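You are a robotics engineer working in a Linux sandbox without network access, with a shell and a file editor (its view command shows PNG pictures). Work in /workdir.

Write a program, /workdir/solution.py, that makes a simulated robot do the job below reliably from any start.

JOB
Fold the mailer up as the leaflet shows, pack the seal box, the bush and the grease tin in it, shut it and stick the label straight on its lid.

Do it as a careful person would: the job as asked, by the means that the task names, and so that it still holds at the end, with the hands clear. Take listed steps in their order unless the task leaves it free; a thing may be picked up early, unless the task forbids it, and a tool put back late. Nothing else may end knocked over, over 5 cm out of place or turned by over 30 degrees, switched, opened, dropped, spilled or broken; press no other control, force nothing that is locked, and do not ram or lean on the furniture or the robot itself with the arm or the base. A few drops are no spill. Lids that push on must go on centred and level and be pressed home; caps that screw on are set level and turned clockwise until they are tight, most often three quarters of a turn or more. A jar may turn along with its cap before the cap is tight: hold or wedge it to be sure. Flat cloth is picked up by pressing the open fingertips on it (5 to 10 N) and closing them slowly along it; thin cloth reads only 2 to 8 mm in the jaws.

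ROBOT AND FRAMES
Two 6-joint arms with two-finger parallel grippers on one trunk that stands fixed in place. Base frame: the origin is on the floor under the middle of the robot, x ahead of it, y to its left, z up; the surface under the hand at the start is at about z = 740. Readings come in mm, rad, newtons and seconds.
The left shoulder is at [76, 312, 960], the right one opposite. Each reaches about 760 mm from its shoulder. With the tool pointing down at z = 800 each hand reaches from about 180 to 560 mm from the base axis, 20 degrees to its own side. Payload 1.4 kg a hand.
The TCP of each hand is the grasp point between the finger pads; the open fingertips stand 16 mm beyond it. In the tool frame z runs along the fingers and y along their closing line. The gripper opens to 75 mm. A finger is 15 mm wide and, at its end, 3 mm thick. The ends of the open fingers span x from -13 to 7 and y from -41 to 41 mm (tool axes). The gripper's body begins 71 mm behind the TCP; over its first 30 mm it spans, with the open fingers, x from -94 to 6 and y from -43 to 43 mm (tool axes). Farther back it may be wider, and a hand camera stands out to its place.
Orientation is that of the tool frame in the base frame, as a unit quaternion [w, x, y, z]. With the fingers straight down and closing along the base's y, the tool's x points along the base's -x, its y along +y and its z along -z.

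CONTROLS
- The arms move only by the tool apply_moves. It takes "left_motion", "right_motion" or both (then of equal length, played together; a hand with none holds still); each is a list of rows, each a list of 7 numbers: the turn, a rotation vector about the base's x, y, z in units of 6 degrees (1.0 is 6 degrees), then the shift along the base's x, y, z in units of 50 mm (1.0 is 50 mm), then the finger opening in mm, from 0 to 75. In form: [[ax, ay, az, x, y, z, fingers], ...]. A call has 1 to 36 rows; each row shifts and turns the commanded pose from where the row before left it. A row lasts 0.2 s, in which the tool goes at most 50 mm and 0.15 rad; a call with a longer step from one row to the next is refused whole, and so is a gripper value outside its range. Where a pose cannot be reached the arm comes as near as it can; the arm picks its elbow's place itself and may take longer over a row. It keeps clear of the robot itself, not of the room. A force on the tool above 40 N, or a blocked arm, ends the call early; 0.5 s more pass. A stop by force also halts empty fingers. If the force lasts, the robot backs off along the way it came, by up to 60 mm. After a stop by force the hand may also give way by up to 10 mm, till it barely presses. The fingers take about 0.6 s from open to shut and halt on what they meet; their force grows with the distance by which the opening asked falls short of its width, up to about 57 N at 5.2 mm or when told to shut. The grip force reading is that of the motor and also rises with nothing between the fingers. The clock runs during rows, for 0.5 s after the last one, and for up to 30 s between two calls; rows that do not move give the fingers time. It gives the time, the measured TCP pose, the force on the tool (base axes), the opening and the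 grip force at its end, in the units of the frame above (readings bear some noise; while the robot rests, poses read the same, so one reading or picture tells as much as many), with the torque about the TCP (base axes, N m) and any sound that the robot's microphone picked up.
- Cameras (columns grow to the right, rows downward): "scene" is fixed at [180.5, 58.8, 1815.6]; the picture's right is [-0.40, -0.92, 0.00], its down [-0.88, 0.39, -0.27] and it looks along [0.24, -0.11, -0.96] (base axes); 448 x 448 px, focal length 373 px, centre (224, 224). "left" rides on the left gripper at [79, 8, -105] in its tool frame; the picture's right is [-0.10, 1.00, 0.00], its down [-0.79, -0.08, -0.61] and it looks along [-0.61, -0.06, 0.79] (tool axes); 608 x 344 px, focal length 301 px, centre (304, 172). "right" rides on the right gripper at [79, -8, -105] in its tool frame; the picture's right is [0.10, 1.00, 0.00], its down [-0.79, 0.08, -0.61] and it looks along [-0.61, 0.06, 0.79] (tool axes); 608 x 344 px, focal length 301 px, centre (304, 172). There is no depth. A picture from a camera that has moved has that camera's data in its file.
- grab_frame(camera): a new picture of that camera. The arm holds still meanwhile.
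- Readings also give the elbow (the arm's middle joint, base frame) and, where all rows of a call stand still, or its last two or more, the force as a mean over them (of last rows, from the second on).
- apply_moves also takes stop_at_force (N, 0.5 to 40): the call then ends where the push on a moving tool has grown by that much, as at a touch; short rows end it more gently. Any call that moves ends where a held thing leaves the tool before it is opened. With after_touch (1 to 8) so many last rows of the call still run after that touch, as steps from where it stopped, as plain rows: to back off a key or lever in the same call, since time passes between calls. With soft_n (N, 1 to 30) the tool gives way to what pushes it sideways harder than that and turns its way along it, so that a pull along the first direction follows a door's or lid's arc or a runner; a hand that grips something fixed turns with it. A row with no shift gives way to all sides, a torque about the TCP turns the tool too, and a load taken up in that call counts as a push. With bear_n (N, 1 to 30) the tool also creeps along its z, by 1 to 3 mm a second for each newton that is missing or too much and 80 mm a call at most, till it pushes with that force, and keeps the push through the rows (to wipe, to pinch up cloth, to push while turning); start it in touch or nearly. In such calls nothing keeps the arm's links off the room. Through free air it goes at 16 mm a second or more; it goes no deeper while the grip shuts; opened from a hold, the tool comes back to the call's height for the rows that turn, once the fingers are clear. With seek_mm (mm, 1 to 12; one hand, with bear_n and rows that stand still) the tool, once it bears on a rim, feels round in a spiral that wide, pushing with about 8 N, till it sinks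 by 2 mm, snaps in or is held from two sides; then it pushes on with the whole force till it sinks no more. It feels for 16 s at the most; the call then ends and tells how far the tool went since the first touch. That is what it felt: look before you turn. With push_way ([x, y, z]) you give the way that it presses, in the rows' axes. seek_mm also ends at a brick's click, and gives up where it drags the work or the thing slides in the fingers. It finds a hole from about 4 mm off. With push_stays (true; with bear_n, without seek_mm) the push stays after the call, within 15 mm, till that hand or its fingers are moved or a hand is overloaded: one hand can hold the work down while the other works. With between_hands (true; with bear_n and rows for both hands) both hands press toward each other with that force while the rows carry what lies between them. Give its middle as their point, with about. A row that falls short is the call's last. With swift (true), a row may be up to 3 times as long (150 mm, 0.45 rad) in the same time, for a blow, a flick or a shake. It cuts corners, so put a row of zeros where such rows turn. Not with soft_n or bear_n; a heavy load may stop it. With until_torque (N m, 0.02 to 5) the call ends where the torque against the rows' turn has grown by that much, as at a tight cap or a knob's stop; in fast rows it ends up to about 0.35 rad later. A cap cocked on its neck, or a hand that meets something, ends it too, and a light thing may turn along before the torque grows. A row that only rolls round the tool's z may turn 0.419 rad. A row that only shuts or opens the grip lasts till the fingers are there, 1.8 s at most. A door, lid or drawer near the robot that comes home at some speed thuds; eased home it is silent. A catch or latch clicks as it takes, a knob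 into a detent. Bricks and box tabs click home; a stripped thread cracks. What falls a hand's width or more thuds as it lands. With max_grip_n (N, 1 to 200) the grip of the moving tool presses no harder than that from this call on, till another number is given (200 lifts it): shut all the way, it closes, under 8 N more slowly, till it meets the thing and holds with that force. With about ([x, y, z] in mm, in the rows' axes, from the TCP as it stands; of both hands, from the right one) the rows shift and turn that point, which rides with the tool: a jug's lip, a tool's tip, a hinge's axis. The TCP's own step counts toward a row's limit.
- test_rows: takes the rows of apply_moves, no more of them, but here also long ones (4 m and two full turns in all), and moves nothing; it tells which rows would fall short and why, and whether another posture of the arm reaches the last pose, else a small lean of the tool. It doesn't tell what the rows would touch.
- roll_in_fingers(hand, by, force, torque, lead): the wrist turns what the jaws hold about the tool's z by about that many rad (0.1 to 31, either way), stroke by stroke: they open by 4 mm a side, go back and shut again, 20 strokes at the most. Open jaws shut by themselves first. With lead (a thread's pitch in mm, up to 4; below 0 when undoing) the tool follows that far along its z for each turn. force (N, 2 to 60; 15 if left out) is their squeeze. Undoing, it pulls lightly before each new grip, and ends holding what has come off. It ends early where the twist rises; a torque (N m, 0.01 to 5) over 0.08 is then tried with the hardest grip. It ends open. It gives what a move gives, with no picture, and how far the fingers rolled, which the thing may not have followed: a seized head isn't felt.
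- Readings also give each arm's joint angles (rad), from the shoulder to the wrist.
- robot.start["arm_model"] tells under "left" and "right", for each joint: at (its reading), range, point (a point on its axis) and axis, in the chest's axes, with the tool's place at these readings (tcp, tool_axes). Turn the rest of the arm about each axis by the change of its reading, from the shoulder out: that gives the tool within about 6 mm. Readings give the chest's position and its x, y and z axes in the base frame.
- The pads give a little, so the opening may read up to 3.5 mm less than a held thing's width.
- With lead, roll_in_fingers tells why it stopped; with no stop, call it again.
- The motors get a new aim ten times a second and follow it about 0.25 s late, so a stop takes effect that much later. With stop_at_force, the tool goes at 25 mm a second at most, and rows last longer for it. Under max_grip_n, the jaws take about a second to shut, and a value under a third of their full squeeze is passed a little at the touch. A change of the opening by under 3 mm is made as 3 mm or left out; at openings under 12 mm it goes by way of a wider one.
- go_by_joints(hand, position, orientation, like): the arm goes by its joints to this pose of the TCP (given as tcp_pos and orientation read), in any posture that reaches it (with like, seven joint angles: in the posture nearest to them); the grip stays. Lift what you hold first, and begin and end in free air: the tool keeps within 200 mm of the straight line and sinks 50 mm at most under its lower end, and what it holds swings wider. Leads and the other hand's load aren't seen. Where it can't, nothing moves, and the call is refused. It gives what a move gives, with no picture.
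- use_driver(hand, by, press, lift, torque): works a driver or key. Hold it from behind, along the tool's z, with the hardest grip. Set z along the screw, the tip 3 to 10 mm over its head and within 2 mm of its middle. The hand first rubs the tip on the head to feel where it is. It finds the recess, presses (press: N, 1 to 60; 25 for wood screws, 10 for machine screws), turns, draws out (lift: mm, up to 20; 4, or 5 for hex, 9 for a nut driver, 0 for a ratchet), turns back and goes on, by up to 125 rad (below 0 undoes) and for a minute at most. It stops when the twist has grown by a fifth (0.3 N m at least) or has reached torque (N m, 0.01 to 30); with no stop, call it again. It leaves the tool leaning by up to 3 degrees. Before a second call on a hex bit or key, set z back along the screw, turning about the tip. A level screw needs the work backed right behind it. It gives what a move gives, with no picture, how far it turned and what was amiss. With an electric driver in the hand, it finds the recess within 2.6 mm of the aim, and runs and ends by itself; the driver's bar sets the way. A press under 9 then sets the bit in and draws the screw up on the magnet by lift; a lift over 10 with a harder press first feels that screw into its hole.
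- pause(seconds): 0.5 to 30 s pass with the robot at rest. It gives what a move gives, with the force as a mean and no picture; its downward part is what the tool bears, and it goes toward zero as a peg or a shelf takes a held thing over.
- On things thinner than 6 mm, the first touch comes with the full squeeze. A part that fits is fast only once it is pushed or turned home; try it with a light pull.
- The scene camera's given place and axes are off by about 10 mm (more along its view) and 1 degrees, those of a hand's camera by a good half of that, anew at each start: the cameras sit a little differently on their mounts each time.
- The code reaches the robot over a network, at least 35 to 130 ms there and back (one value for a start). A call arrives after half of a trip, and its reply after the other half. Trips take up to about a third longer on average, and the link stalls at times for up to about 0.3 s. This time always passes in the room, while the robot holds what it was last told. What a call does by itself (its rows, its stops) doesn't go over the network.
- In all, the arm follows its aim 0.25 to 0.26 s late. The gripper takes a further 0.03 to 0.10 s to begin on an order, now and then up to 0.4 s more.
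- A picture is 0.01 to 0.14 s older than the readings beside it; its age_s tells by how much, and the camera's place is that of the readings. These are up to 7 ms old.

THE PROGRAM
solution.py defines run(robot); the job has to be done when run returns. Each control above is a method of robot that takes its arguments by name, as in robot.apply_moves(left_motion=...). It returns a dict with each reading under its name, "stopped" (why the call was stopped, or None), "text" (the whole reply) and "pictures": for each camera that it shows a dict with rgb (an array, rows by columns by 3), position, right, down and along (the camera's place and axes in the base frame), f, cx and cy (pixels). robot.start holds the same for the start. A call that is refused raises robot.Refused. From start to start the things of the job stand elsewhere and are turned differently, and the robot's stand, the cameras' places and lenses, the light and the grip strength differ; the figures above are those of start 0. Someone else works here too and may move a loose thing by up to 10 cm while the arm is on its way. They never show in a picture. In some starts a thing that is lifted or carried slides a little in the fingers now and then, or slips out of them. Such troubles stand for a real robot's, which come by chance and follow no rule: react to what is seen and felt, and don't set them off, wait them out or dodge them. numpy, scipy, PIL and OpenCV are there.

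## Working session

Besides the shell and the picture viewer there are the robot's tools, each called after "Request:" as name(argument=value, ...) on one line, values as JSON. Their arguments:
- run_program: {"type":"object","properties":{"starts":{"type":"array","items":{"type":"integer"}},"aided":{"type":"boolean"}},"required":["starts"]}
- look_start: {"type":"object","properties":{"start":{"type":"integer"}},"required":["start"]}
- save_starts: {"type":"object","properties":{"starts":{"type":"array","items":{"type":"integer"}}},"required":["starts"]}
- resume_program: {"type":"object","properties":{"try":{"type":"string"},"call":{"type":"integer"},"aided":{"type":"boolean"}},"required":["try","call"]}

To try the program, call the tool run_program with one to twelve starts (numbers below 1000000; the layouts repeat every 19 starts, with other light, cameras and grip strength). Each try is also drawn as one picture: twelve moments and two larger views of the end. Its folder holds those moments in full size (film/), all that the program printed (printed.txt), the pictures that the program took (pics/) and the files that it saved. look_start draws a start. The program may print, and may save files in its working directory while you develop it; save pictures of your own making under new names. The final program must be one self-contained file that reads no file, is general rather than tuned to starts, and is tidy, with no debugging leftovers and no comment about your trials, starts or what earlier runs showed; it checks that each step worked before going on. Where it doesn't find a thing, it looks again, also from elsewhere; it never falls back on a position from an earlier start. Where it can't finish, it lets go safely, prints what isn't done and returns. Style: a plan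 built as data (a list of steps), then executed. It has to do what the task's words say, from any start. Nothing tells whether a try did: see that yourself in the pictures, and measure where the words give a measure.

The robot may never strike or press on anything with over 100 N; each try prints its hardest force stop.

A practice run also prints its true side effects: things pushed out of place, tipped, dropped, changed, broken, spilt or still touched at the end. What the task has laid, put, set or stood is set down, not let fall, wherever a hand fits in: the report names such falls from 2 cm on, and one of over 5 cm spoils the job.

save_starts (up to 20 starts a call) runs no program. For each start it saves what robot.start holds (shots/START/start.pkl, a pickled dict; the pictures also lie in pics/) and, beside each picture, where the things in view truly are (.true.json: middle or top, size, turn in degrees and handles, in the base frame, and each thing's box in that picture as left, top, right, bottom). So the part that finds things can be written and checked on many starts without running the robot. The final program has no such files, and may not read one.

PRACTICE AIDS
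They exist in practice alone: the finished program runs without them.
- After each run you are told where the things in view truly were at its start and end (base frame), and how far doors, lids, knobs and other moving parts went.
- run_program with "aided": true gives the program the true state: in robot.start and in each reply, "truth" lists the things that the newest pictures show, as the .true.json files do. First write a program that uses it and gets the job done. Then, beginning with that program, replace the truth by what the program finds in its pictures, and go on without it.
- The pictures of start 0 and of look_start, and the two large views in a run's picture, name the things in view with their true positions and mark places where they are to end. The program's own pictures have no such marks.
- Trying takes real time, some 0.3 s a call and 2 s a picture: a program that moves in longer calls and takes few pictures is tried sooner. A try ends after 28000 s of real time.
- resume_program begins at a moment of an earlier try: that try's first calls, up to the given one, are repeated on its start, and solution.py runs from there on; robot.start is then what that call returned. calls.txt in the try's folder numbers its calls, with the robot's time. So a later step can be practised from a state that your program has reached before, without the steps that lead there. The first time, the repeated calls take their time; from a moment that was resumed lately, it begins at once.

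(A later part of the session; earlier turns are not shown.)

```bash
cd /workdir; wc -l dev/src/*.py; cat dev/src/4_fold.py
```

```text
   336 dev/src/1_arm.py
   440 dev/src/2_see.py
   176 dev/src/2_things.py
   384 dev/src/3_cell.py
   346 dev/src/4_fold.py
   165 dev/src/5_lid.py
   173 dev/src/6_pack.py
   165 dev/src/7_label.py
   235 dev/src/8_place.py
   142 dev/src/9_plan.py
  2562 total
# ---------------------------------------------------------------- moves on the card

def landing(way, height=45):
    """Waypoints that come down on `way` from above and then exert its force."""
    return [raised(way, height), raised(way, 10), raised(way, 0, 6), way._replace(pace=6)]


def hold(cell, side, u, v, head=0, lean=30, grip=60, force=15):
    """Holds the card down on the table with two fingertips."""
    point = (u, v, CARD + 7 * abs(sind(lean)))
    cell.move({side: landing(cell.side(side).way(point, attitude(head, lean), grip, force=-UP * force), 60)})


def let_go(cell, *sides, height=60):
    cell.move({side: [raised(cell.arms[side].goal, 0), raised(cell.arms[side].goal, height)] for side in sides})


# Where an edge of the blank is pinched, the hand's heading there, and which finger is the outer one.
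FRONT_EDGE, BACK_EDGE = ((50, -112.5), 3, 1), ((96, 110.3), -6, -1)


def bend_up(cell, side, edge, head, finger, tilt):
    """One finger pins the card behind a crease while the other, pressed on its edge, lifts that."""
    head += finger * (0, 3, -3)[len(cell.failures) % 3]
    arm, frame, axes = cell.arms[side], cell.side(side), attitude(head, 3, 2.5 * finger)
    out, pinch = axes[:, 1] * finger, abs(edge[1]) - 61
    middle = vec(*edge, 2.4) + out * (3.5 - 37.5)
    cell.move({side: [raised(frame.way(middle, axes, 75), 60), raised(frame.way(middle, axes, 75), 24, 20)]}, still=1)
    frame = cell.aim(side)
    press = frame.way(middle, axes, 75, force=-25 * UP)
    press = press._replace(load=np.r_[press.load[:3], np.cross(frame.turn @ -out * 0.018, press.load[:3])])
    cell.move({side: landing(press)[1:]}, still=1, grip_force=15)
    cell.move({side: [press._replace(grip=pinch)]})
    pin = middle + UP - out * 35
    ways = [frame.way(pin, attitude(head, 3, -angle * finger), arm.width, -finger, -25 * UP, 9 if angle else 0.8)
            for angle in np.linspace(0, tilt, 5)]
    cell.move({side: [way._replace(grip=pinch) for way in ways]}, still=5)
    loose = ways[-1]._replace(grip=75, load=0.55 * ways[-1].load)
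    clear = frame.way(pin + 14 * UP, attitude(head, 3, -0.8 * tilt * finger), 75, -finger, pace=15)
    cell.move({side: [loose] * 2 + [raised(loose, 0, 9), clear, raised(clear, 60)]}, grip_force=200)


def radial(angle):
    """The way out along the back wall at this angle, and the way in which it folds further."""
    return vec(0, cosd(angle), sind(angle)), vec(0, -sind(angle), cosd(angle))


def lift_back_wall(cell, side, peak=108):
    """Raises the back wall and lid by a finger's pad, slid under a wing like a spatula."""
    frame, start = cell.side(side), cell.mailer.folds["back wall"]

    def spatula(angle, depth=28, drop=0, push=0):
        axes = rx(np.interp(angle, (45, 108), (0, 45))) @ attitude(-90, 12, -58)
        out, on = radial(angle)
        point = vec(129, 54, 1.5) + 112 * out - drop * on + depth * axes[:, 2]
        return frame.way(point, axes, 75, -1, on * push, 12)

    hold(cell, -side, 64, -22, lean=35, grip=40, force=18)
    entry = spatula(start, -25, 12)
    cell.move({side: [raised(entry, 50), entry, spatula(start, 25, 8)]})
    cell.move({side: [spatula(angle, min(56, 28 + 1.5 * (angle - start)), push=min(1.5, (angle - start) / 15))
                      for angle in np.linspace(start, peak, 12)]})
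    cell.move({side: [spatula(angle, 56) for angle in np.linspace(peak, 45, 8)] + [spatula(45, -30, 12)]})
    cell.move({side: [frame.shifted(cell.arms[side].goal, 30, -60, 30)]})
    let_go(cell, -side)


def blend(angle, table):
    """The tool's attitude at this angle, from rows of angle, head, lean and tilt."""
    angles, *columns = zip(*table)
    return attitude(*(np.interp(angle, angles, column) for column in columns))


def behind(point, inward, axes, gap=0):
    """Where the shut fingers' end is when it stands `gap` off the card's outer face at `point`."""
    return point - inward * (gap + CARD / 2 + np.abs(inward @ axes[:, :2]) @ (7, 3))


def sweep(cell, side, pusher, start, end, push, most, step=14):
    """Pushes a flap round, raising or easing the push by what the soft arm is behind or ahead."""
    angle, last, stalls = start, start, 0
    while stalls < 3:
        goal = min(end, max(last, angle + step))
        cell.move({side: [pusher(a, push=push) for a in np.linspace(last, goal, 3)[1:]]})
        way = pusher(goal, push=1)
        lag = (way.tip - cell.arms[side].pose()[0]) @ unit(way.load[:3]) + 0.4 * push
        angle = goal - lag / ((way.tip - pusher(goal - 1).tip) @ unit(way.load[:3]))
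        if goal == end and lag < 2:
            break
        stalls += (goal < last + 2) * (1.5 if push == most else 0.5)
        last, push = goal, np.clip(push + 0.17 * lag, 0.3, most)
    return angle


def dwell(cell, side, seconds):
    cell.move({side: [cell.arms[side].goal]}, still=int(5 * seconds))


def ease_back(pusher, reached, rest, gap):
    """Waypoints that follow a flap back to where it rests, and leave it."""
    return [pusher(angle) for angle in np.linspace(reached - 6, min(rest, reached - 6), 6)] + [pusher(min(rest, reached - 6), gap)]


def crease_back_wall(cell, side, peak=142):
    """Pushes the leaning back wall and lid over forward, so that they stand upright when let go."""
    frame, start = cell.side(side), cell.mailer.folds["back wall"]

    def pusher(angle, gap=0, push=0):
        axes = attitude(-90, np.interp(angle, (45, 85), (14, 0)), -50)
        out, on = radial(angle)
        if angle < 90:
            point = vec(129, 61 + 17 * cosd(angle), 1.5) + 135 * out + 84 * axes[:, 2]
        else:
            point = vec(65, 61, 1.5) + 81 * out - 2 * on
        return frame.way(point - gap * on, axes, 0, force=on * push, pace=14)

    hold(cell, -side, 178, 0, grip=75, force=20)
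    entry = pusher(start, 14)
    outside = frame.shifted(entry, 95, -10, 10)
    cell.move({side: [frame.shifted(outside, 25, -110, 80), raised(outside, 20), outside, entry]})
    cell.move({side: [pusher(angle, push=(angle - 40) / 40) for angle in np.linspace(start, 110, 9)]})
    reached = sweep(cell, side, pusher, 110, peak, 2.5, 5)
    dwell(cell, side, 14)
    ways = ease_back(pusher, reached, 70, 14)
    cell.move({side: ways + [frame.shifted(ways[-1], 110, 0, 30)]})
    let_go(cell, -side)


def crease_front_wall(cell, side, peak=128, tilt=27):
    """Scoops up the front wall's raised edge with a pad and pushes the wall over, so that it stands when let go."""
    frame, start = cell.side(side), cell.mailer.folds["front wall"]
    bite = np.clip((58.5 * sind(start) - 4) / cosd(tilt), 3, 12)

    def pusher(angle, gap=0, push=0):
        axes = attitude(0, np.interp(angle, (40, 110), (26, 40)), tilt)
        edge, inward = frame.spot("front wall", 40, -112.5, {"front wall": angle})
        edge, out = edge - inward * CARD / 2, vec(0, -cosd(angle), sind(angle))
        slant, depth = max(0, 90 - tilt - angle), np.interp(angle, (15, 35, 63, 100), (bite, bite - 2, bite + 2, 14))
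        point = edge + depth * rx(tilt) @ -UP + gap * axes[:, 1] if slant else edge - depth * out - gap * inward
        return frame.way(point * (1, 1, 0) + UP * max(point[2], 4), axes, 30, 1,
                         push * (inward - out * 0.6 * np.tan(np.radians(slant))), 12)

    hold(cell, -side, 28, 25, -8, 40, 36, 19)
    cell.move({side: [raised(pusher(start, 12), 70), raised(pusher(start, 12), 18, 20)]}, still=1)
    frame = cell.aim(side)
    cell.move({side: [pusher(start, 12)._replace(pace=6), pusher(start)._replace(pace=6), pusher(start, push=3.5)]})
    reached = sweep(cell, side, pusher, start, peak, 3.5, 7)
    dwell(cell, side, 14)
    ways = ease_back(pusher, reached, 72, 10)
    cell.move({side: ways + [raised(ways[-1], 60)]})
    let_go(cell, -side)


EAR_SWEEPS = {"back": (1, [(0, -78, 5, -50), (50, -105, 12, -50), (100, -118, 28, -50), (125, -120, 30, -40), (170, -108, 30, -22)]),
              "front": (-1, [(50, 30, 40, 30), (85, 15, 46, 8), (170, 15, 46, 0)])}


def crease_ear(cell, side, end, peak=170):
    """Pushes an ear round until it nearly lies against its wall, so that it stays square when let go."""
    frame, (sign, attitudes) = cell.side(side), EAR_SWEEPS[end]
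    ear, wall = end + " ear", end + " wall"
    start = frame.folds[ear]

    def pusher(angle, gap=0, push=0):
        axes = blend(angle, attitudes)
        standing = np.interp(angle, (start, start + 25, 100, 170), (frame.folds[wall], 83, 83, 62))
        point, inward = frame.spot(ear, 123, 77 * sign, {ear: angle, wall: standing})
        return frame.way(behind(point, inward, axes, gap), axes, 0, force=inward * push, pace=14)

    hold(cell, -side, 30, 0, 0, 38, 44, 20)
    entry = pusher(start, 12)
    outside = frame.shifted(entry, 32, 0, 5)
    cell.move({side: [frame.shifted(outside, 25, -15 - 15 * sign, 70), outside, entry]})
    reached = sweep(cell, side, pusher, start, peak, 1.2, 4, 22)
    dwell(cell, side, 3)
    ways = ease_back(pusher, reached, 90, 10)
    cell.move({side: ways + [frame.shifted(ways[-1], 25, -10 - 10 * sign, 60)]})
    let_go(cell, -side)


def wall_grasp(frame, wall, grip=0, tilt=0, back=0, push=0, lean=33):
    """The pose that holds the front wall at this angle, with the mailer tipped back by `tilt`."""
    hinge, axes = vec(0, 54, 0), rx(90 - wall - tilt) @ attitude(0, lean)
    point = hinge + rx(-tilt) @ (frame.spot("front wall", 40, -88, {"front wall": wall})[0] - hinge)
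    return frame.way(point - back * axes[:, 2], axes, grip, force=-UP * push, pace=40 if back else 12)


def take_front_wall(cell, side):
    frame = cell.side(side)
    wall = frame.folds["front wall"]
    cell.move({side: [wall_grasp(frame, wall, 46, back=60), wall_grasp(frame, wall, 46)]})
    cell.move({side: [wall_grasp(frame, wall)]}, still=5, grip_force=15)


def hold_front_wall(cell, side):
    take_front_wall(cell, side)
    cell.move({side: [wall_grasp(cell.side(side), 87, push=14)]})


def free_front_wall(cell, side):
    """Stops pressing before it lets go, or the wound-up arm would dive."""
    frame = cell.side(side)
    cell.move({side: [wall_grasp(frame, 87)]})
    cell.move({side: [wall_grasp(frame, 87, 46)] * 4 + [wall_grasp(frame, 87, 46, back=70)]}, grip_force=200)


def press_ears(cell, side, force=18):
    """Stands the front and back walls upright: the fingers' sloping edges press on two ears and draw them in.

    Both cameras then watch the walls while the hand rolls toward the one that lags. They must stay a little
    short of square, or the side wall's top comes to rest on them.
    """
    arm, frame, walls = cell.arms[side], cell.side(side), ["front wall", "back wall"]

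    def presser(angles, push=0):
        starts = [frame.folds[wall] for wall in walls]
        first, now = (np.array([frame.spot(wall.replace("wall", "ear"), 126, 100.8 * sign, {wall: angle})[0]
                                for wall, sign, angle in zip(walls, (-1, 1), pair)]) for pair in (starts, angles))
        grip = now[1, 1] - now[0, 1] - max(4, first[1, 1] - first[0, 1] - 75)
        roll = np.degrees(np.arctan2(now[1, 2] - now[0, 2], now[1, 1] - now[0, 1] + 6))
        return frame.way(now.mean(0) + (-13, 0, 5), rx(roll) @ attitude(180, -46), max(grip, 13), force=-UP * push, pace=6)

    above = presser([frame.folds[wall] for wall in walls])
    cell.travel({side: raised(above, 70)})
    cell.move({side: [raised(above, 25, 20)]}, free=True, still=1)
    frame = cell.aim(side, walls)
    start, told = vec(*(frame.folds[wall] for wall in walls)), vec(84.5, 84.5)
    cell.move({side: [raised(presser(start), 8, 6)]}, free=True)
    cell.move({side: [presser(start)] + [presser(angles, force) for angles in np.linspace(start, told, 8)]})
    if arm.shortfall()[2] > 18:
        raise Trouble("the fingers have missed the ears")
    folds = {name: angle for name, angle in cell.mailer.folds.items() if name.endswith(("ear", "lid"))} | dict(zip(walls, told))
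    for _ in range(5):
        folds = {name: angle for name, angle in cell.watch(folds).folds.items() if name in folds}
        seen = vec(*(folds[wall] for wall in walls))
        if 85 < seen.min() and seen.max() < 88.5:
            break
        told += np.clip(87 - seen, -5, 6)
        cell.move({side: [presser(told, force)]}, still=1)


ROLL_ATTITUDES = [(20, -90, 10, -55), (90, -90, 20, -42), (135, -90, 28, -25), (180, -90, 28, -8), (240, -90, 28, 0)]
UNLATCHED = {"outer wall": 52, "wall top": 42, "inner wall": 62}


def side_pusher(frame):
    """The angle of a side wall's far end, and the poses in which a finger leads it up and over the ears."""
    outer = frame.folds["outer wall"]
    start = outer + frame.folds["wall top"] + frame.folds["inner wall"]

    def pusher(angle, gap=0, push=0):
        axes = blend(angle, ROLL_ATTITUDES)
        up = np.interp(angle, (start, max(start + 93 - outer, 125)), (outer, 92))
        folds = {"outer wall": up, "wall top": (angle - up) / 2, "inner wall": (angle - up) / 2}
        point, inward = frame.spot("inner wall", np.interp(angle, (50, 100), (212.4, 195)), -6, folds)
        point = (point - inward * (CARD / 2 + gap) + axes[:, 2] * np.interp(angle, (45, 100), (14, 0))
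                 - axes[:, 1] * np.interp(angle, (45, 135, 200), (5, 3, 0)))
        point[2] = max(point[2] + np.interp(angle, (135, 180), (0, 3)), 3)
        return frame.way(point, axes, np.interp(angle, (110, 175, 200, 235, 270), (0, 70, 70, 33, 10)), 1, inward * push, 14)

    return max(start, 8), pusher


def clear_wing(cell, side):
    """Pushes a lid wing back, out of the way of the side wall."""
    frame = cell.side(side)
    edge = frame.spot("lid wing", 129, 178, {"back wall": 90})[0]
    near, far = (frame.way((118, v, 116), attitude(-90, 25, -50), 0, pace=15) for v in (edge[1] - 32, 72))
    cell.move({side: [frame.shifted(near, 30, -10, 25, pace=40), near, far, far, frame.shifted(near, 60, 0, 15)]})


def raise_side(cell, side, peak=125):
    """Half raises a side wall: one hand tips the mailer back so that a finger of the other gets under it."""
    frame, holder = cell.side(side), cell.side(-side)
    start, pusher = side_pusher(frame)
    entry, wall = pusher(start), frame.folds["front wall"]
    outside = frame.shifted(entry, 32, 0, 0)
    cell.clicked = False
    take_front_wall(cell, -side)
    if cell.mailer.walled:
        cell.move({-side: [wall_grasp(holder, wall, push=8)]})
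        clear_wing(cell, side)
    cell.move({side: [raised(outside, 70), raised(outside, 15)]})
    cell.move({-side: [wall_grasp(holder, wall, tilt=tilt) for tilt in (8, 16)]})
    cell.move({side: [frame.pushing(way, 0, 0, -1.5) for way in (outside, frame.shifted(entry, -7, 0, 0))]})
    cell.move({-side: [wall_grasp(holder, wall, tilt=8), raised(wall_grasp(holder, wall), -5, 8), wall_grasp(holder, 87, push=14)]})
    reached = sweep(cell, side, pusher, start, peak, 1, 4, 20)
    dwell(cell, side, 3)
    ways = ease_back(pusher, reached, 55, 15)
    cell.move({side: ways + [raised(ways[-1], 50)]})
    free_front_wall(cell, -side)


def astride(frame, height, grip, push=0, pace=8):
    return frame.way((87 - max(0, grip / 2 - 5), -6, height), attitude(-90, 28), grip, force=-UP * push, pace=pace)


def roll_side(cell, side):
    """Rolls a side wall, half raised or sprung back from an earlier try, over the ears, and latches it."""
    frame, first = cell.side(side), -side not in cell.mailer.walled
    start, pusher = side_pusher(frame)
    (press_ears if first else hold_front_wall)(cell, -side)
    if first and side not in cell.mailer.walled:
        clear_wing(cell, side)
    if side in cell.mailer.walled:
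        over = frame.shifted(astride(frame, 40, 44), 12, 0, 0, pace=12)
        cell.move({side: [raised(over, 60), over]})
    elif frame.folds["wall top"] + frame.folds["inner wall"] > 85:
        ways = [frame.way((91, -6, height), attitude(-90, 28, tilt), grip, -1, (-2.5, 0, -push), 9)
                for height, tilt, grip, push in ((44, -32, 66, 0), (38, 0, 45, 2), (27, 0, 30, 2))]
        cell.move({side: [frame.shifted(ways[0], 48, 0, 50), frame.shifted(ways[0], 48, 0, 0), *ways]})
    else:
        outside = frame.shifted(pusher(start, 14), 26, 0, 0)
        cell.move({side: [raised(outside, 45), outside, pusher(start, 14)]})
        sweep(cell, side, pusher, start, 215, 1, 4, 20)
        cell.move({side: [pusher(225, push=2), pusher(238, push=1.5)]})
    latch_side(cell, side, frame)
    (let_go if first else free_front_wall)(cell, -side)
    let_go(cell, side, height=75)


def latch_side(cell, side, frame):
    """Squeezes the inner wall's tabs across the floor, then strokes them down into their slots till they click.

    The strokes leave the wall some play, for a firm grip sets the tabs on the slots' far rims.
    """
    arm, way, grip = cell.arms[side], partial(astride, frame), 9.3
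    cell.move({side: [way(14, 28, 5), way(14, 28)]})
    if norm(arm.shortfall()[:2]) > 28:
        raise Trouble("the hand is caught on the side wall")
    cell.move({side: [way(14, 0)]}, still=5, grip_force=45)
    if arm.width < 5:
        raise Trouble("the side wall has slipped off the finger")
    cell.mailer = cell.mailer.changed(folds={f"{NAME[side]} {name}": angle for name, angle in UNLATCHED.items()})
    if cell.clamps(side, 32):
        raise Trouble("the inner wall has not gone over the ears")
    for _ in range(8):
        if cell.clicked:
            break
        cell.move({side: [way(14, 18)] * 3 + [way(34, 18)]}, grip_force=200)
        cell.move({side: [way(34, grip)] * 5 + [way(16, grip, 8, 4)] * 2 + [way(14, grip)]})
        grip += np.clip(9.45 - arm.width, -0.4, 0.4)
    if cell.clicked:
        cell.mailer = cell.mailer.changed(folds=rolled_in(side))
    wide = frame.way((98, -6, 30), attitude(-90, 28), 75, pace=5)
    cell.move({side: [way(14, 22) if cell.clicked else wide]}, still=2, grip_force=200)
```

```bash
cd /workdir; cat dev/src/1_arm.py
```

```text
"""Fold a roll-end mailer, pack three parts in it, shut it and label it.

Lengths are in mm, forces in N and angles in degrees, but for the arms' joints (rad).
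The mailer's own frame has its origin under the middle of its floor, u to the right,
v toward the lid and z up. Moves are written for its right side and mirrored for the left.
"""
import re
from collections import defaultdict, namedtuple
from contextlib import contextmanager, suppress
from copy import copy, deepcopy
from functools import cached_property, lru_cache, partial, reduce
from itertools import product

import cv2
import numpy as np
from scipy.ndimage import distance_transform_edt, map_coordinates
from scipy.optimize import least_squares
from scipy.sparse.csgraph import shortest_path
from scipy.spatial import ConvexHull, KDTree
from scipy.spatial.transform import Rotation

TABLE = 740.0
RIGHT, LEFT = 1, -1
NAME = {RIGHT: "right", LEFT: "left"}


class Trouble(Exception):
    """A step did not go as it should."""


# ---------------------------------------------------------------- geometry

def vec(*values):
    return np.array(values, float)


UP = vec(0, 0, 1)


def sind(angle):
    return np.sin(np.radians(angle))


def cosd(angle):
    return np.cos(np.radians(angle))


def rx(angle):
    c, s = cosd(angle), sind(angle)
    return np.array([[1, 0, 0], [0, c, -s], [0, s, c]])


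def ry(angle):
    c, s = cosd(angle), sind(angle)
    return np.array([[c, 0, s], [0, 1, 0], [-s, 0, c]])


def rz(angle):
    c, s = cosd(angle), sind(angle)
    return np.array([[c, -s, 0], [s, c, 0], [0, 0, 1]])


def rotation(vector):
    return Rotation.from_rotvec(vector, degrees=True).as_matrix()


def turn_of(matrix):
    return Rotation.from_matrix(matrix).as_rotvec(degrees=True)


def norm(vectors):
    return np.linalg.norm(vectors, axis=-1)


def unit(vectors):
    return vectors / (norm(vectors)[..., None] + 1e-9)


def wrap(angle, period=360):
    return (angle + period / 2) % period - period / 2


def attitude(head, lean=0, tilt=0):
    """Tool axes, fingers down, with the camera's side facing the heading `head`.

    `lean` moves the wrist toward that heading, `tilt` to the right of it, where the tool's +y is.
    """
    return rz(head) @ ry(lean) @ rx(tilt) @ np.diag([1.0, -1, -1])


# ---------------------------------------------------------------- arms

# A waypoint: the point between the fingertips, the tool's axes, the opening,
# the wrench that the tool is to exert there, and the mm per row on the way to it.
Way = namedtuple("Way", "tip axes grip load pace", defaults=(np.zeros(6), 40))

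TIP = vec(0, 0, 16)
FLANGE = vec(166.3, 0, -44)
TOOL_ON_FLANGE = np.array([[0, 0, 1.0], [0, 1, 0], [-1, 0, 0]])
JOINT_RANGE = np.array([[-2.58, 2.58], [-1.535, 2.059], [-1.30, 1.483],
                        [-1.535, 1.535], [-1.535, 1.535], [-2.059, 2.059]])
JOINT_STIFFNESS = vec(80, 60, 60, 12, 12, 10)
JOINT_LAG = np.radians([0.1, 0.3, 0.17, 0.3, 0.3, 0.2])
LINK_WEIGHTS = vec(1.5, 1, 0.45, 0.4, 0.7) * 9.81e-3
# Errors of an arm: joint offsets, sag per N m, and the camera's shift and turn on its mount.
ERROR_MEAN = np.r_[np.zeros(6), 0, 0.05, 0.17, 0.8, 0.5, 0, np.zeros(6)]
ERROR_SPREAD = np.r_[1.5, 1.5, 2, 3, 2, 2, 0.01, 0.08, 0.12, 0.3, 0.3, 0.01, 6, 5, 6, 0.6, 0.6, 0.6]
# Cross-sections of a finger from its end to its root: z, least x, thickness.
FINGER = [(16, -7, 3), (-12, -31, 9), (-57, -93, 21)]


def block(xs, ys, zs):
    return np.array(list(product(xs, ys, zs)), float)


TRUNK = block((0, 155), (-400, 400), (797, 848))
# The boxes round the trunk's shelf and the arms' columns that the robot keeps its hands out of.
TRUNK_ZONES = vec([(0, -440, 787), (164, 440, 858)], [(0, 235, 850), (128, 365, 1020)], [(0, -365, 850), (128, -235, 1020)])
LINK_RADIUS, LINK_OFF_TRUNK = 36, 52


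def hand_parts(grip):
    """Corners of the hand's convex parts in tool axes, from the point between the fingertips."""
    sections = [block((x, 7), (grip / 2, grip / 2 + thick), (z,)) for z, x, thick in FINGER]
    finger = [np.r_[a, b] for a, b in zip(sections, sections[1:])]
    parts = finger + [part * (1, -1, 1) for part in finger]
    half = max(43, grip / 2 + 22)
    parts += [block((-94, 7), (-half, half), (-57, -100)), block((-77, -11), (-33, 33), (-100, -200)),
              block((70, 104), (-21, 21), (-102, -136))]
    return [part - TIP for part in parts]


def filled(corners, steps):
    """Points on the lines between any two corners."""
    first, second = corners[np.array(np.triu_indices(len(corners), 1))]
    return np.concatenate([corners] + [first + (second - first) * k / steps for k in range(1, steps)])


@lru_cache
def hand_cloud(grip):
    return np.unique(np.concatenate([filled(part, 4) for part in hand_parts(grip)]), axis=0)


def hand_points(way):
    return hand_cloud(round(way.grip)) @ way.axes.T + way.tip


@lru_cache
def hand_planes(grip):
    return [np.unique(ConvexHull(part).equations.round(4), axis=0) for part in hand_parts(grip)]


def hand_gap(way, points):
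    """How far the hand stays from these points, up to 50 mm."""
    local = (points - way.tip) @ way.axes
    local = local[norm(local - (0, 0, -100)) < 200]
    return min((local @ planes[:, :3].T + planes[:, 3]).max(1).min(initial=50) for planes in hand_planes(round(way.grip)))


def trunk_gap(points):
    return np.maximum(TRUNK_ZONES[:, 0] - points[:, None], points[:, None] - TRUNK_ZONES[:, 1]).max(-1).min()


def joint_margin(joints):
    """How far the joints are from their limits; a stretched elbow counts as nearer, as it gains little reach."""
    margins = np.minimum(joints - JOINT_RANGE[:, 0], JOINT_RANGE[:, 1] - joints)
    return np.minimum(margins.min(-1), 0.7 * (joints[..., 2] - JOINT_RANGE[2, 0]) ** 2)


class Arm:
    """One arm: its kinematics, its calibrated errors and what it was last told."""

    def __init__(self, side, start):
        self.side, self.name = side, NAME[side]
        self.shoulder = vec(60, -300 * side, 960)
        self.errors, self.most_force = ERROR_MEAN.copy(), 30
        self.read(start)
        self.restart()
        picture = start["pictures"][self.name]
        tcp, axes = self.sent
        self.camera_place = axes.T @ (picture["position"] - tcp)
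        self.camera_axes = rotation(turn_of(axes.T @ np.c_[picture["right"], picture["down"], picture["along"]]))

    def chain(self, joints):
        """The TCP, the tool's axes, and a point and the direction of each joint's axis."""
        offsets = [(0, 0, 0), (20, 0, 0), (0, 0, 264), (245, 0, 60), (74, 0, 0), (0, 0, 0)]
        point, axes, points, directions = self.shoulder, np.eye(3), [], []
        for offset, axis, angle in zip(offsets, (2, 1, 1, 1, 2, 0), np.degrees(joints)):
            point = point + axes @ offset
            points.append(point)
            directions.append(axes[:, axis])
            axes = axes @ (rx, ry, rz)[axis](angle)
        return point + axes @ FLANGE, axes @ TOOL_ON_FLANGE, np.array(points), np.array(directions)

    def inverse(self, tcp, axes):
        """The joints for a pose of the TCP, or for an array of poses."""
        flange = axes @ TOOL_ON_FLANGE.T
        x, y, z = np.moveaxis(tcp - flange @ FLANGE - self.shoulder, -1, 0)
        swing, flange = np.arctan2(y, x), np.moveaxis(flange, (-2, -1), (0, 1))
        ahead = np.cos(swing) * flange[0] + np.sin(swing) * flange[1]
        aside = np.cos(swing) * flange[1] - np.sin(swing) * flange[0]
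        pitch = np.arctan2(-flange[2, 0], ahead[0])
        out, up = np.hypot(x, y) - 20 - 74 * np.cos(pitch), z + 74 * np.sin(pitch)
        forearm = np.hypot(245, 60)
        bend = np.arccos(np.clip((out ** 2 + up ** 2 - 264 ** 2 - forearm ** 2) / (2 * 264 * forearm), -1, 1))
        shoulder = np.arctan2(out, up) - np.arctan2(forearm * np.sin(bend), 264 + forearm * np.cos(bend))
        elbow = bend - np.arctan2(245, 60)
        return np.stack([swing, shoulder, elbow, pitch - shoulder - elbow,
                         np.arcsin(np.clip(aside[0], -1, 1)), np.arctan2(-aside[2], aside[1])], -1)

    def gravity(self, joints):
        _, axes, points, directions = self.chain(joints)
        centres = np.r_[(points[1:4] + points[2:5]) / 2, points[4] + np.outer((20, 75), axes[:, 2])]
        arms = np.array([LINK_WEIGHTS[j - 1:] @ (centres[j - 1:] - points[j]) for j in range(1, 6)])
        return np.r_[0, arms[:, 0] * directions[1:, 1] - arms[:, 1] * directions[1:, 0]]

    def deflection(self, torques, errors):
        return np.radians(errors[:6] + errors[6:12] * torques)

    def joints_for(self, tip, axes):
        """The joint readings at which the fingertips truly have this pose."""
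        true = joints = self.inverse(tip - axes @ TIP, axes)
        for _ in range(2):
            joints = true - self.deflection(self.gravity(joints), self.errors)
        return joints

    def pose(self, joints=None):
        """Where the fingertips truly are at these joint readings (default: the present ones)."""
        joints = self.joints if joints is None else joints
        tcp, axes = self.chain(joints + self.deflection(self.gravity(joints), self.errors))[:2]
        return tcp + axes @ TIP, axes

    def links(self, joints):
        """The middles of balls that fill the forearm and the wrist with its motor."""
        _, _, points, directions = self.chain(joints)
        return np.r_[np.linspace(points[2], points[3], 7)[2:], np.linspace(points[3], points[4], 3)[1:],
                     points[4] + np.outer((30, 60), directions[4])]

    def body(self, way):
        """Points on the hand, the wrist and the forearm at this waypoint."""
        balls = self.links(self.joints_for(way.tip, way.axes))[:, None] + LINK_RADIUS * unit(block(*[(-1, 0, 1)] * 3))
        return np.r_[hand_points(way), balls.reshape(-1, 3)]

    def room(self, way):
        """How freely this pose is reached: the lesser of the gap to the trunk and 100 times the joints' margin."""
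        joints = self.joints_for(way.tip, way.axes)
        return min(100 * joint_margin(joints), 100 * joint_margin(joints + self.wind_up(joints, way.load)),
                   trunk_gap(hand_points(way)) + 6, trunk_gap(hand_points(self.told(way))),
                   trunk_gap(self.links(joints)) - LINK_OFF_TRUNK)

    def link_gap(self, way, points):
        """How far the forearm and the wrist stay from these points, up to 50 mm."""
        return (norm(self.links(self.joints_for(way.tip, way.axes))[:, None] - points) - LINK_RADIUS).min(initial=50)

    def told(self, way):
        """The pose that the robot is told for this waypoint, and which it keeps clear of its trunk as if wide open."""
        joints = self.joints_for(way.tip, way.axes)
        tcp, axes = self.chain(joints + self.wind_up(joints, way.load))[:2]
        return Way(tcp + axes @ TIP, axes, 75)

    def camera(self, joints, torques, errors):
        tcp, axes = self.chain(joints + self.deflection(torques, errors))[:2]
        place, camera_axes = self.mount(errors)
        return tcp + axes @ place, axes @ camera_axes

    def mount(self, errors):
        return self.camera_place + errors[12:15], self.camera_axes @ rotation(errors[15:18])

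    def read(self, reply):
        q, s = reply[self.name + "_joint angles"], self.side
        rough = vec(s * q[0], q[1], q[3] - np.pi / 2, q[4], s * (np.pi / 2 - q[5]), s * q[6])
        self.joints = self.inverse(vec(*reply[self.name + "_tcp_pos"]), self.chain(rough)[1])
        self.width = reply[self.name + "_gripper_width"]
        self.force = vec(*reply[self.name + "_ft_force"])

    def restart(self):
        """Takes the measured pose as the commanded one, as the robot does after a stop."""
        self.aim, self.lag, self.load = self.joints, np.zeros(6), np.zeros(6)
        self.sent = self.chain(self.joints)[:2]
        self.goal = Way(*self.pose(), self.goal.grip if hasattr(self, "goal") else min(self.width, 75))

    def trim(self):
        """In free air: makes the next row correct most of what the arm fell short by."""
        miss = self.aim - self.joints
        share = 1.0 if np.abs(miss).max() > 0.02 else 0.6
        self.sent = self.chain(self.aim + self.lag - share * miss)[:2]

    def sample(self, ways, by_joints=False):
        """The path through these waypoints as (joints, opening, wrench), one for each row."""
        samples, last, joints = [], self.goal, self.aim
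        for way in ways:
            turn = turn_of(way.axes @ last.axes.T)
            end = self.joints_for(way.tip, way.axes)
            if by_joints:
                between = [self.chain(joints + (end - joints) * k)[:2] for k in np.linspace(0, 1, 9)]
                length = 8 * max(norm(b[0] - a[0]) for a, b in zip(between, between[1:]))
                angle = 8 * max(norm(turn_of(b[1] @ a[1].T)) for a, b in zip(between, between[1:]))
            else:
                length, angle = norm(way.tip - last.tip), norm(turn)
            count = int(np.ceil(max(1, length / way.pace, angle / min(6.5, way.pace / 3),
                                    norm((way.load - last.load)[:3]) / 3)))
            for k in np.arange(1, count + 1) / count:
                step = joints + (end - joints) * k if by_joints else self.joints_for(
                    last.tip + (way.tip - last.tip) * k, rotation(turn * k) @ last.axes)
                samples.append((step, last.grip + (way.grip - last.grip) * k,
                                last.load + (way.load - last.load) * k))
            last, joints = way, end
        return samples

    def levers(self, joints):
        """The joints' torques for each unit of a wrench at the fingertips."""
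        tcp, axes, points, directions = self.chain(joints)
        return np.c_[np.cross(directions, (tcp + axes @ TIP - points) / 1000), directions]

    def wind_up(self, joints, load):
        """How far the soft joints must be told to go on for the tool to exert this wrench."""
        return self.levers(joints) @ load / JOINT_STIFFNESS

    def shortfall(self):
        return self.goal.tip - self.pose()[0]

    def lacking_force(self):
        """The further force that would bring the fingertips to their goal."""
        levers = self.levers(self.joints)[:, :3]
        return np.linalg.solve(1000 * levers.T / JOINT_STIFFNESS @ levers + np.eye(3), self.shortfall())

    def row(self, joints, grip, load):
        self.lag = np.clip(self.lag + 2 * (joints - self.aim), -JOINT_LAG, JOINT_LAG)
        self.aim, self.load = joints, load * min(1, self.most_force / (norm(load[:3]) + 1e-9))
        tcp, axes = self.chain(joints + self.lag + self.wind_up(joints, self.load))[:2]
        turn, shift = turn_of(axes @ self.sent[1].T), tcp - self.sent[0]
        share = min(1, 8.5 / (norm(turn) + 1e-9), 49.5 / (norm(shift) + 1e-9))
        self.sent = self.sent[0] + shift * share, rotation(turn * share) @ self.sent[1]
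        return [float(x) for x in (*(turn * share / 6), *(shift * share / 50), np.clip(grip, 0, 75))]
```

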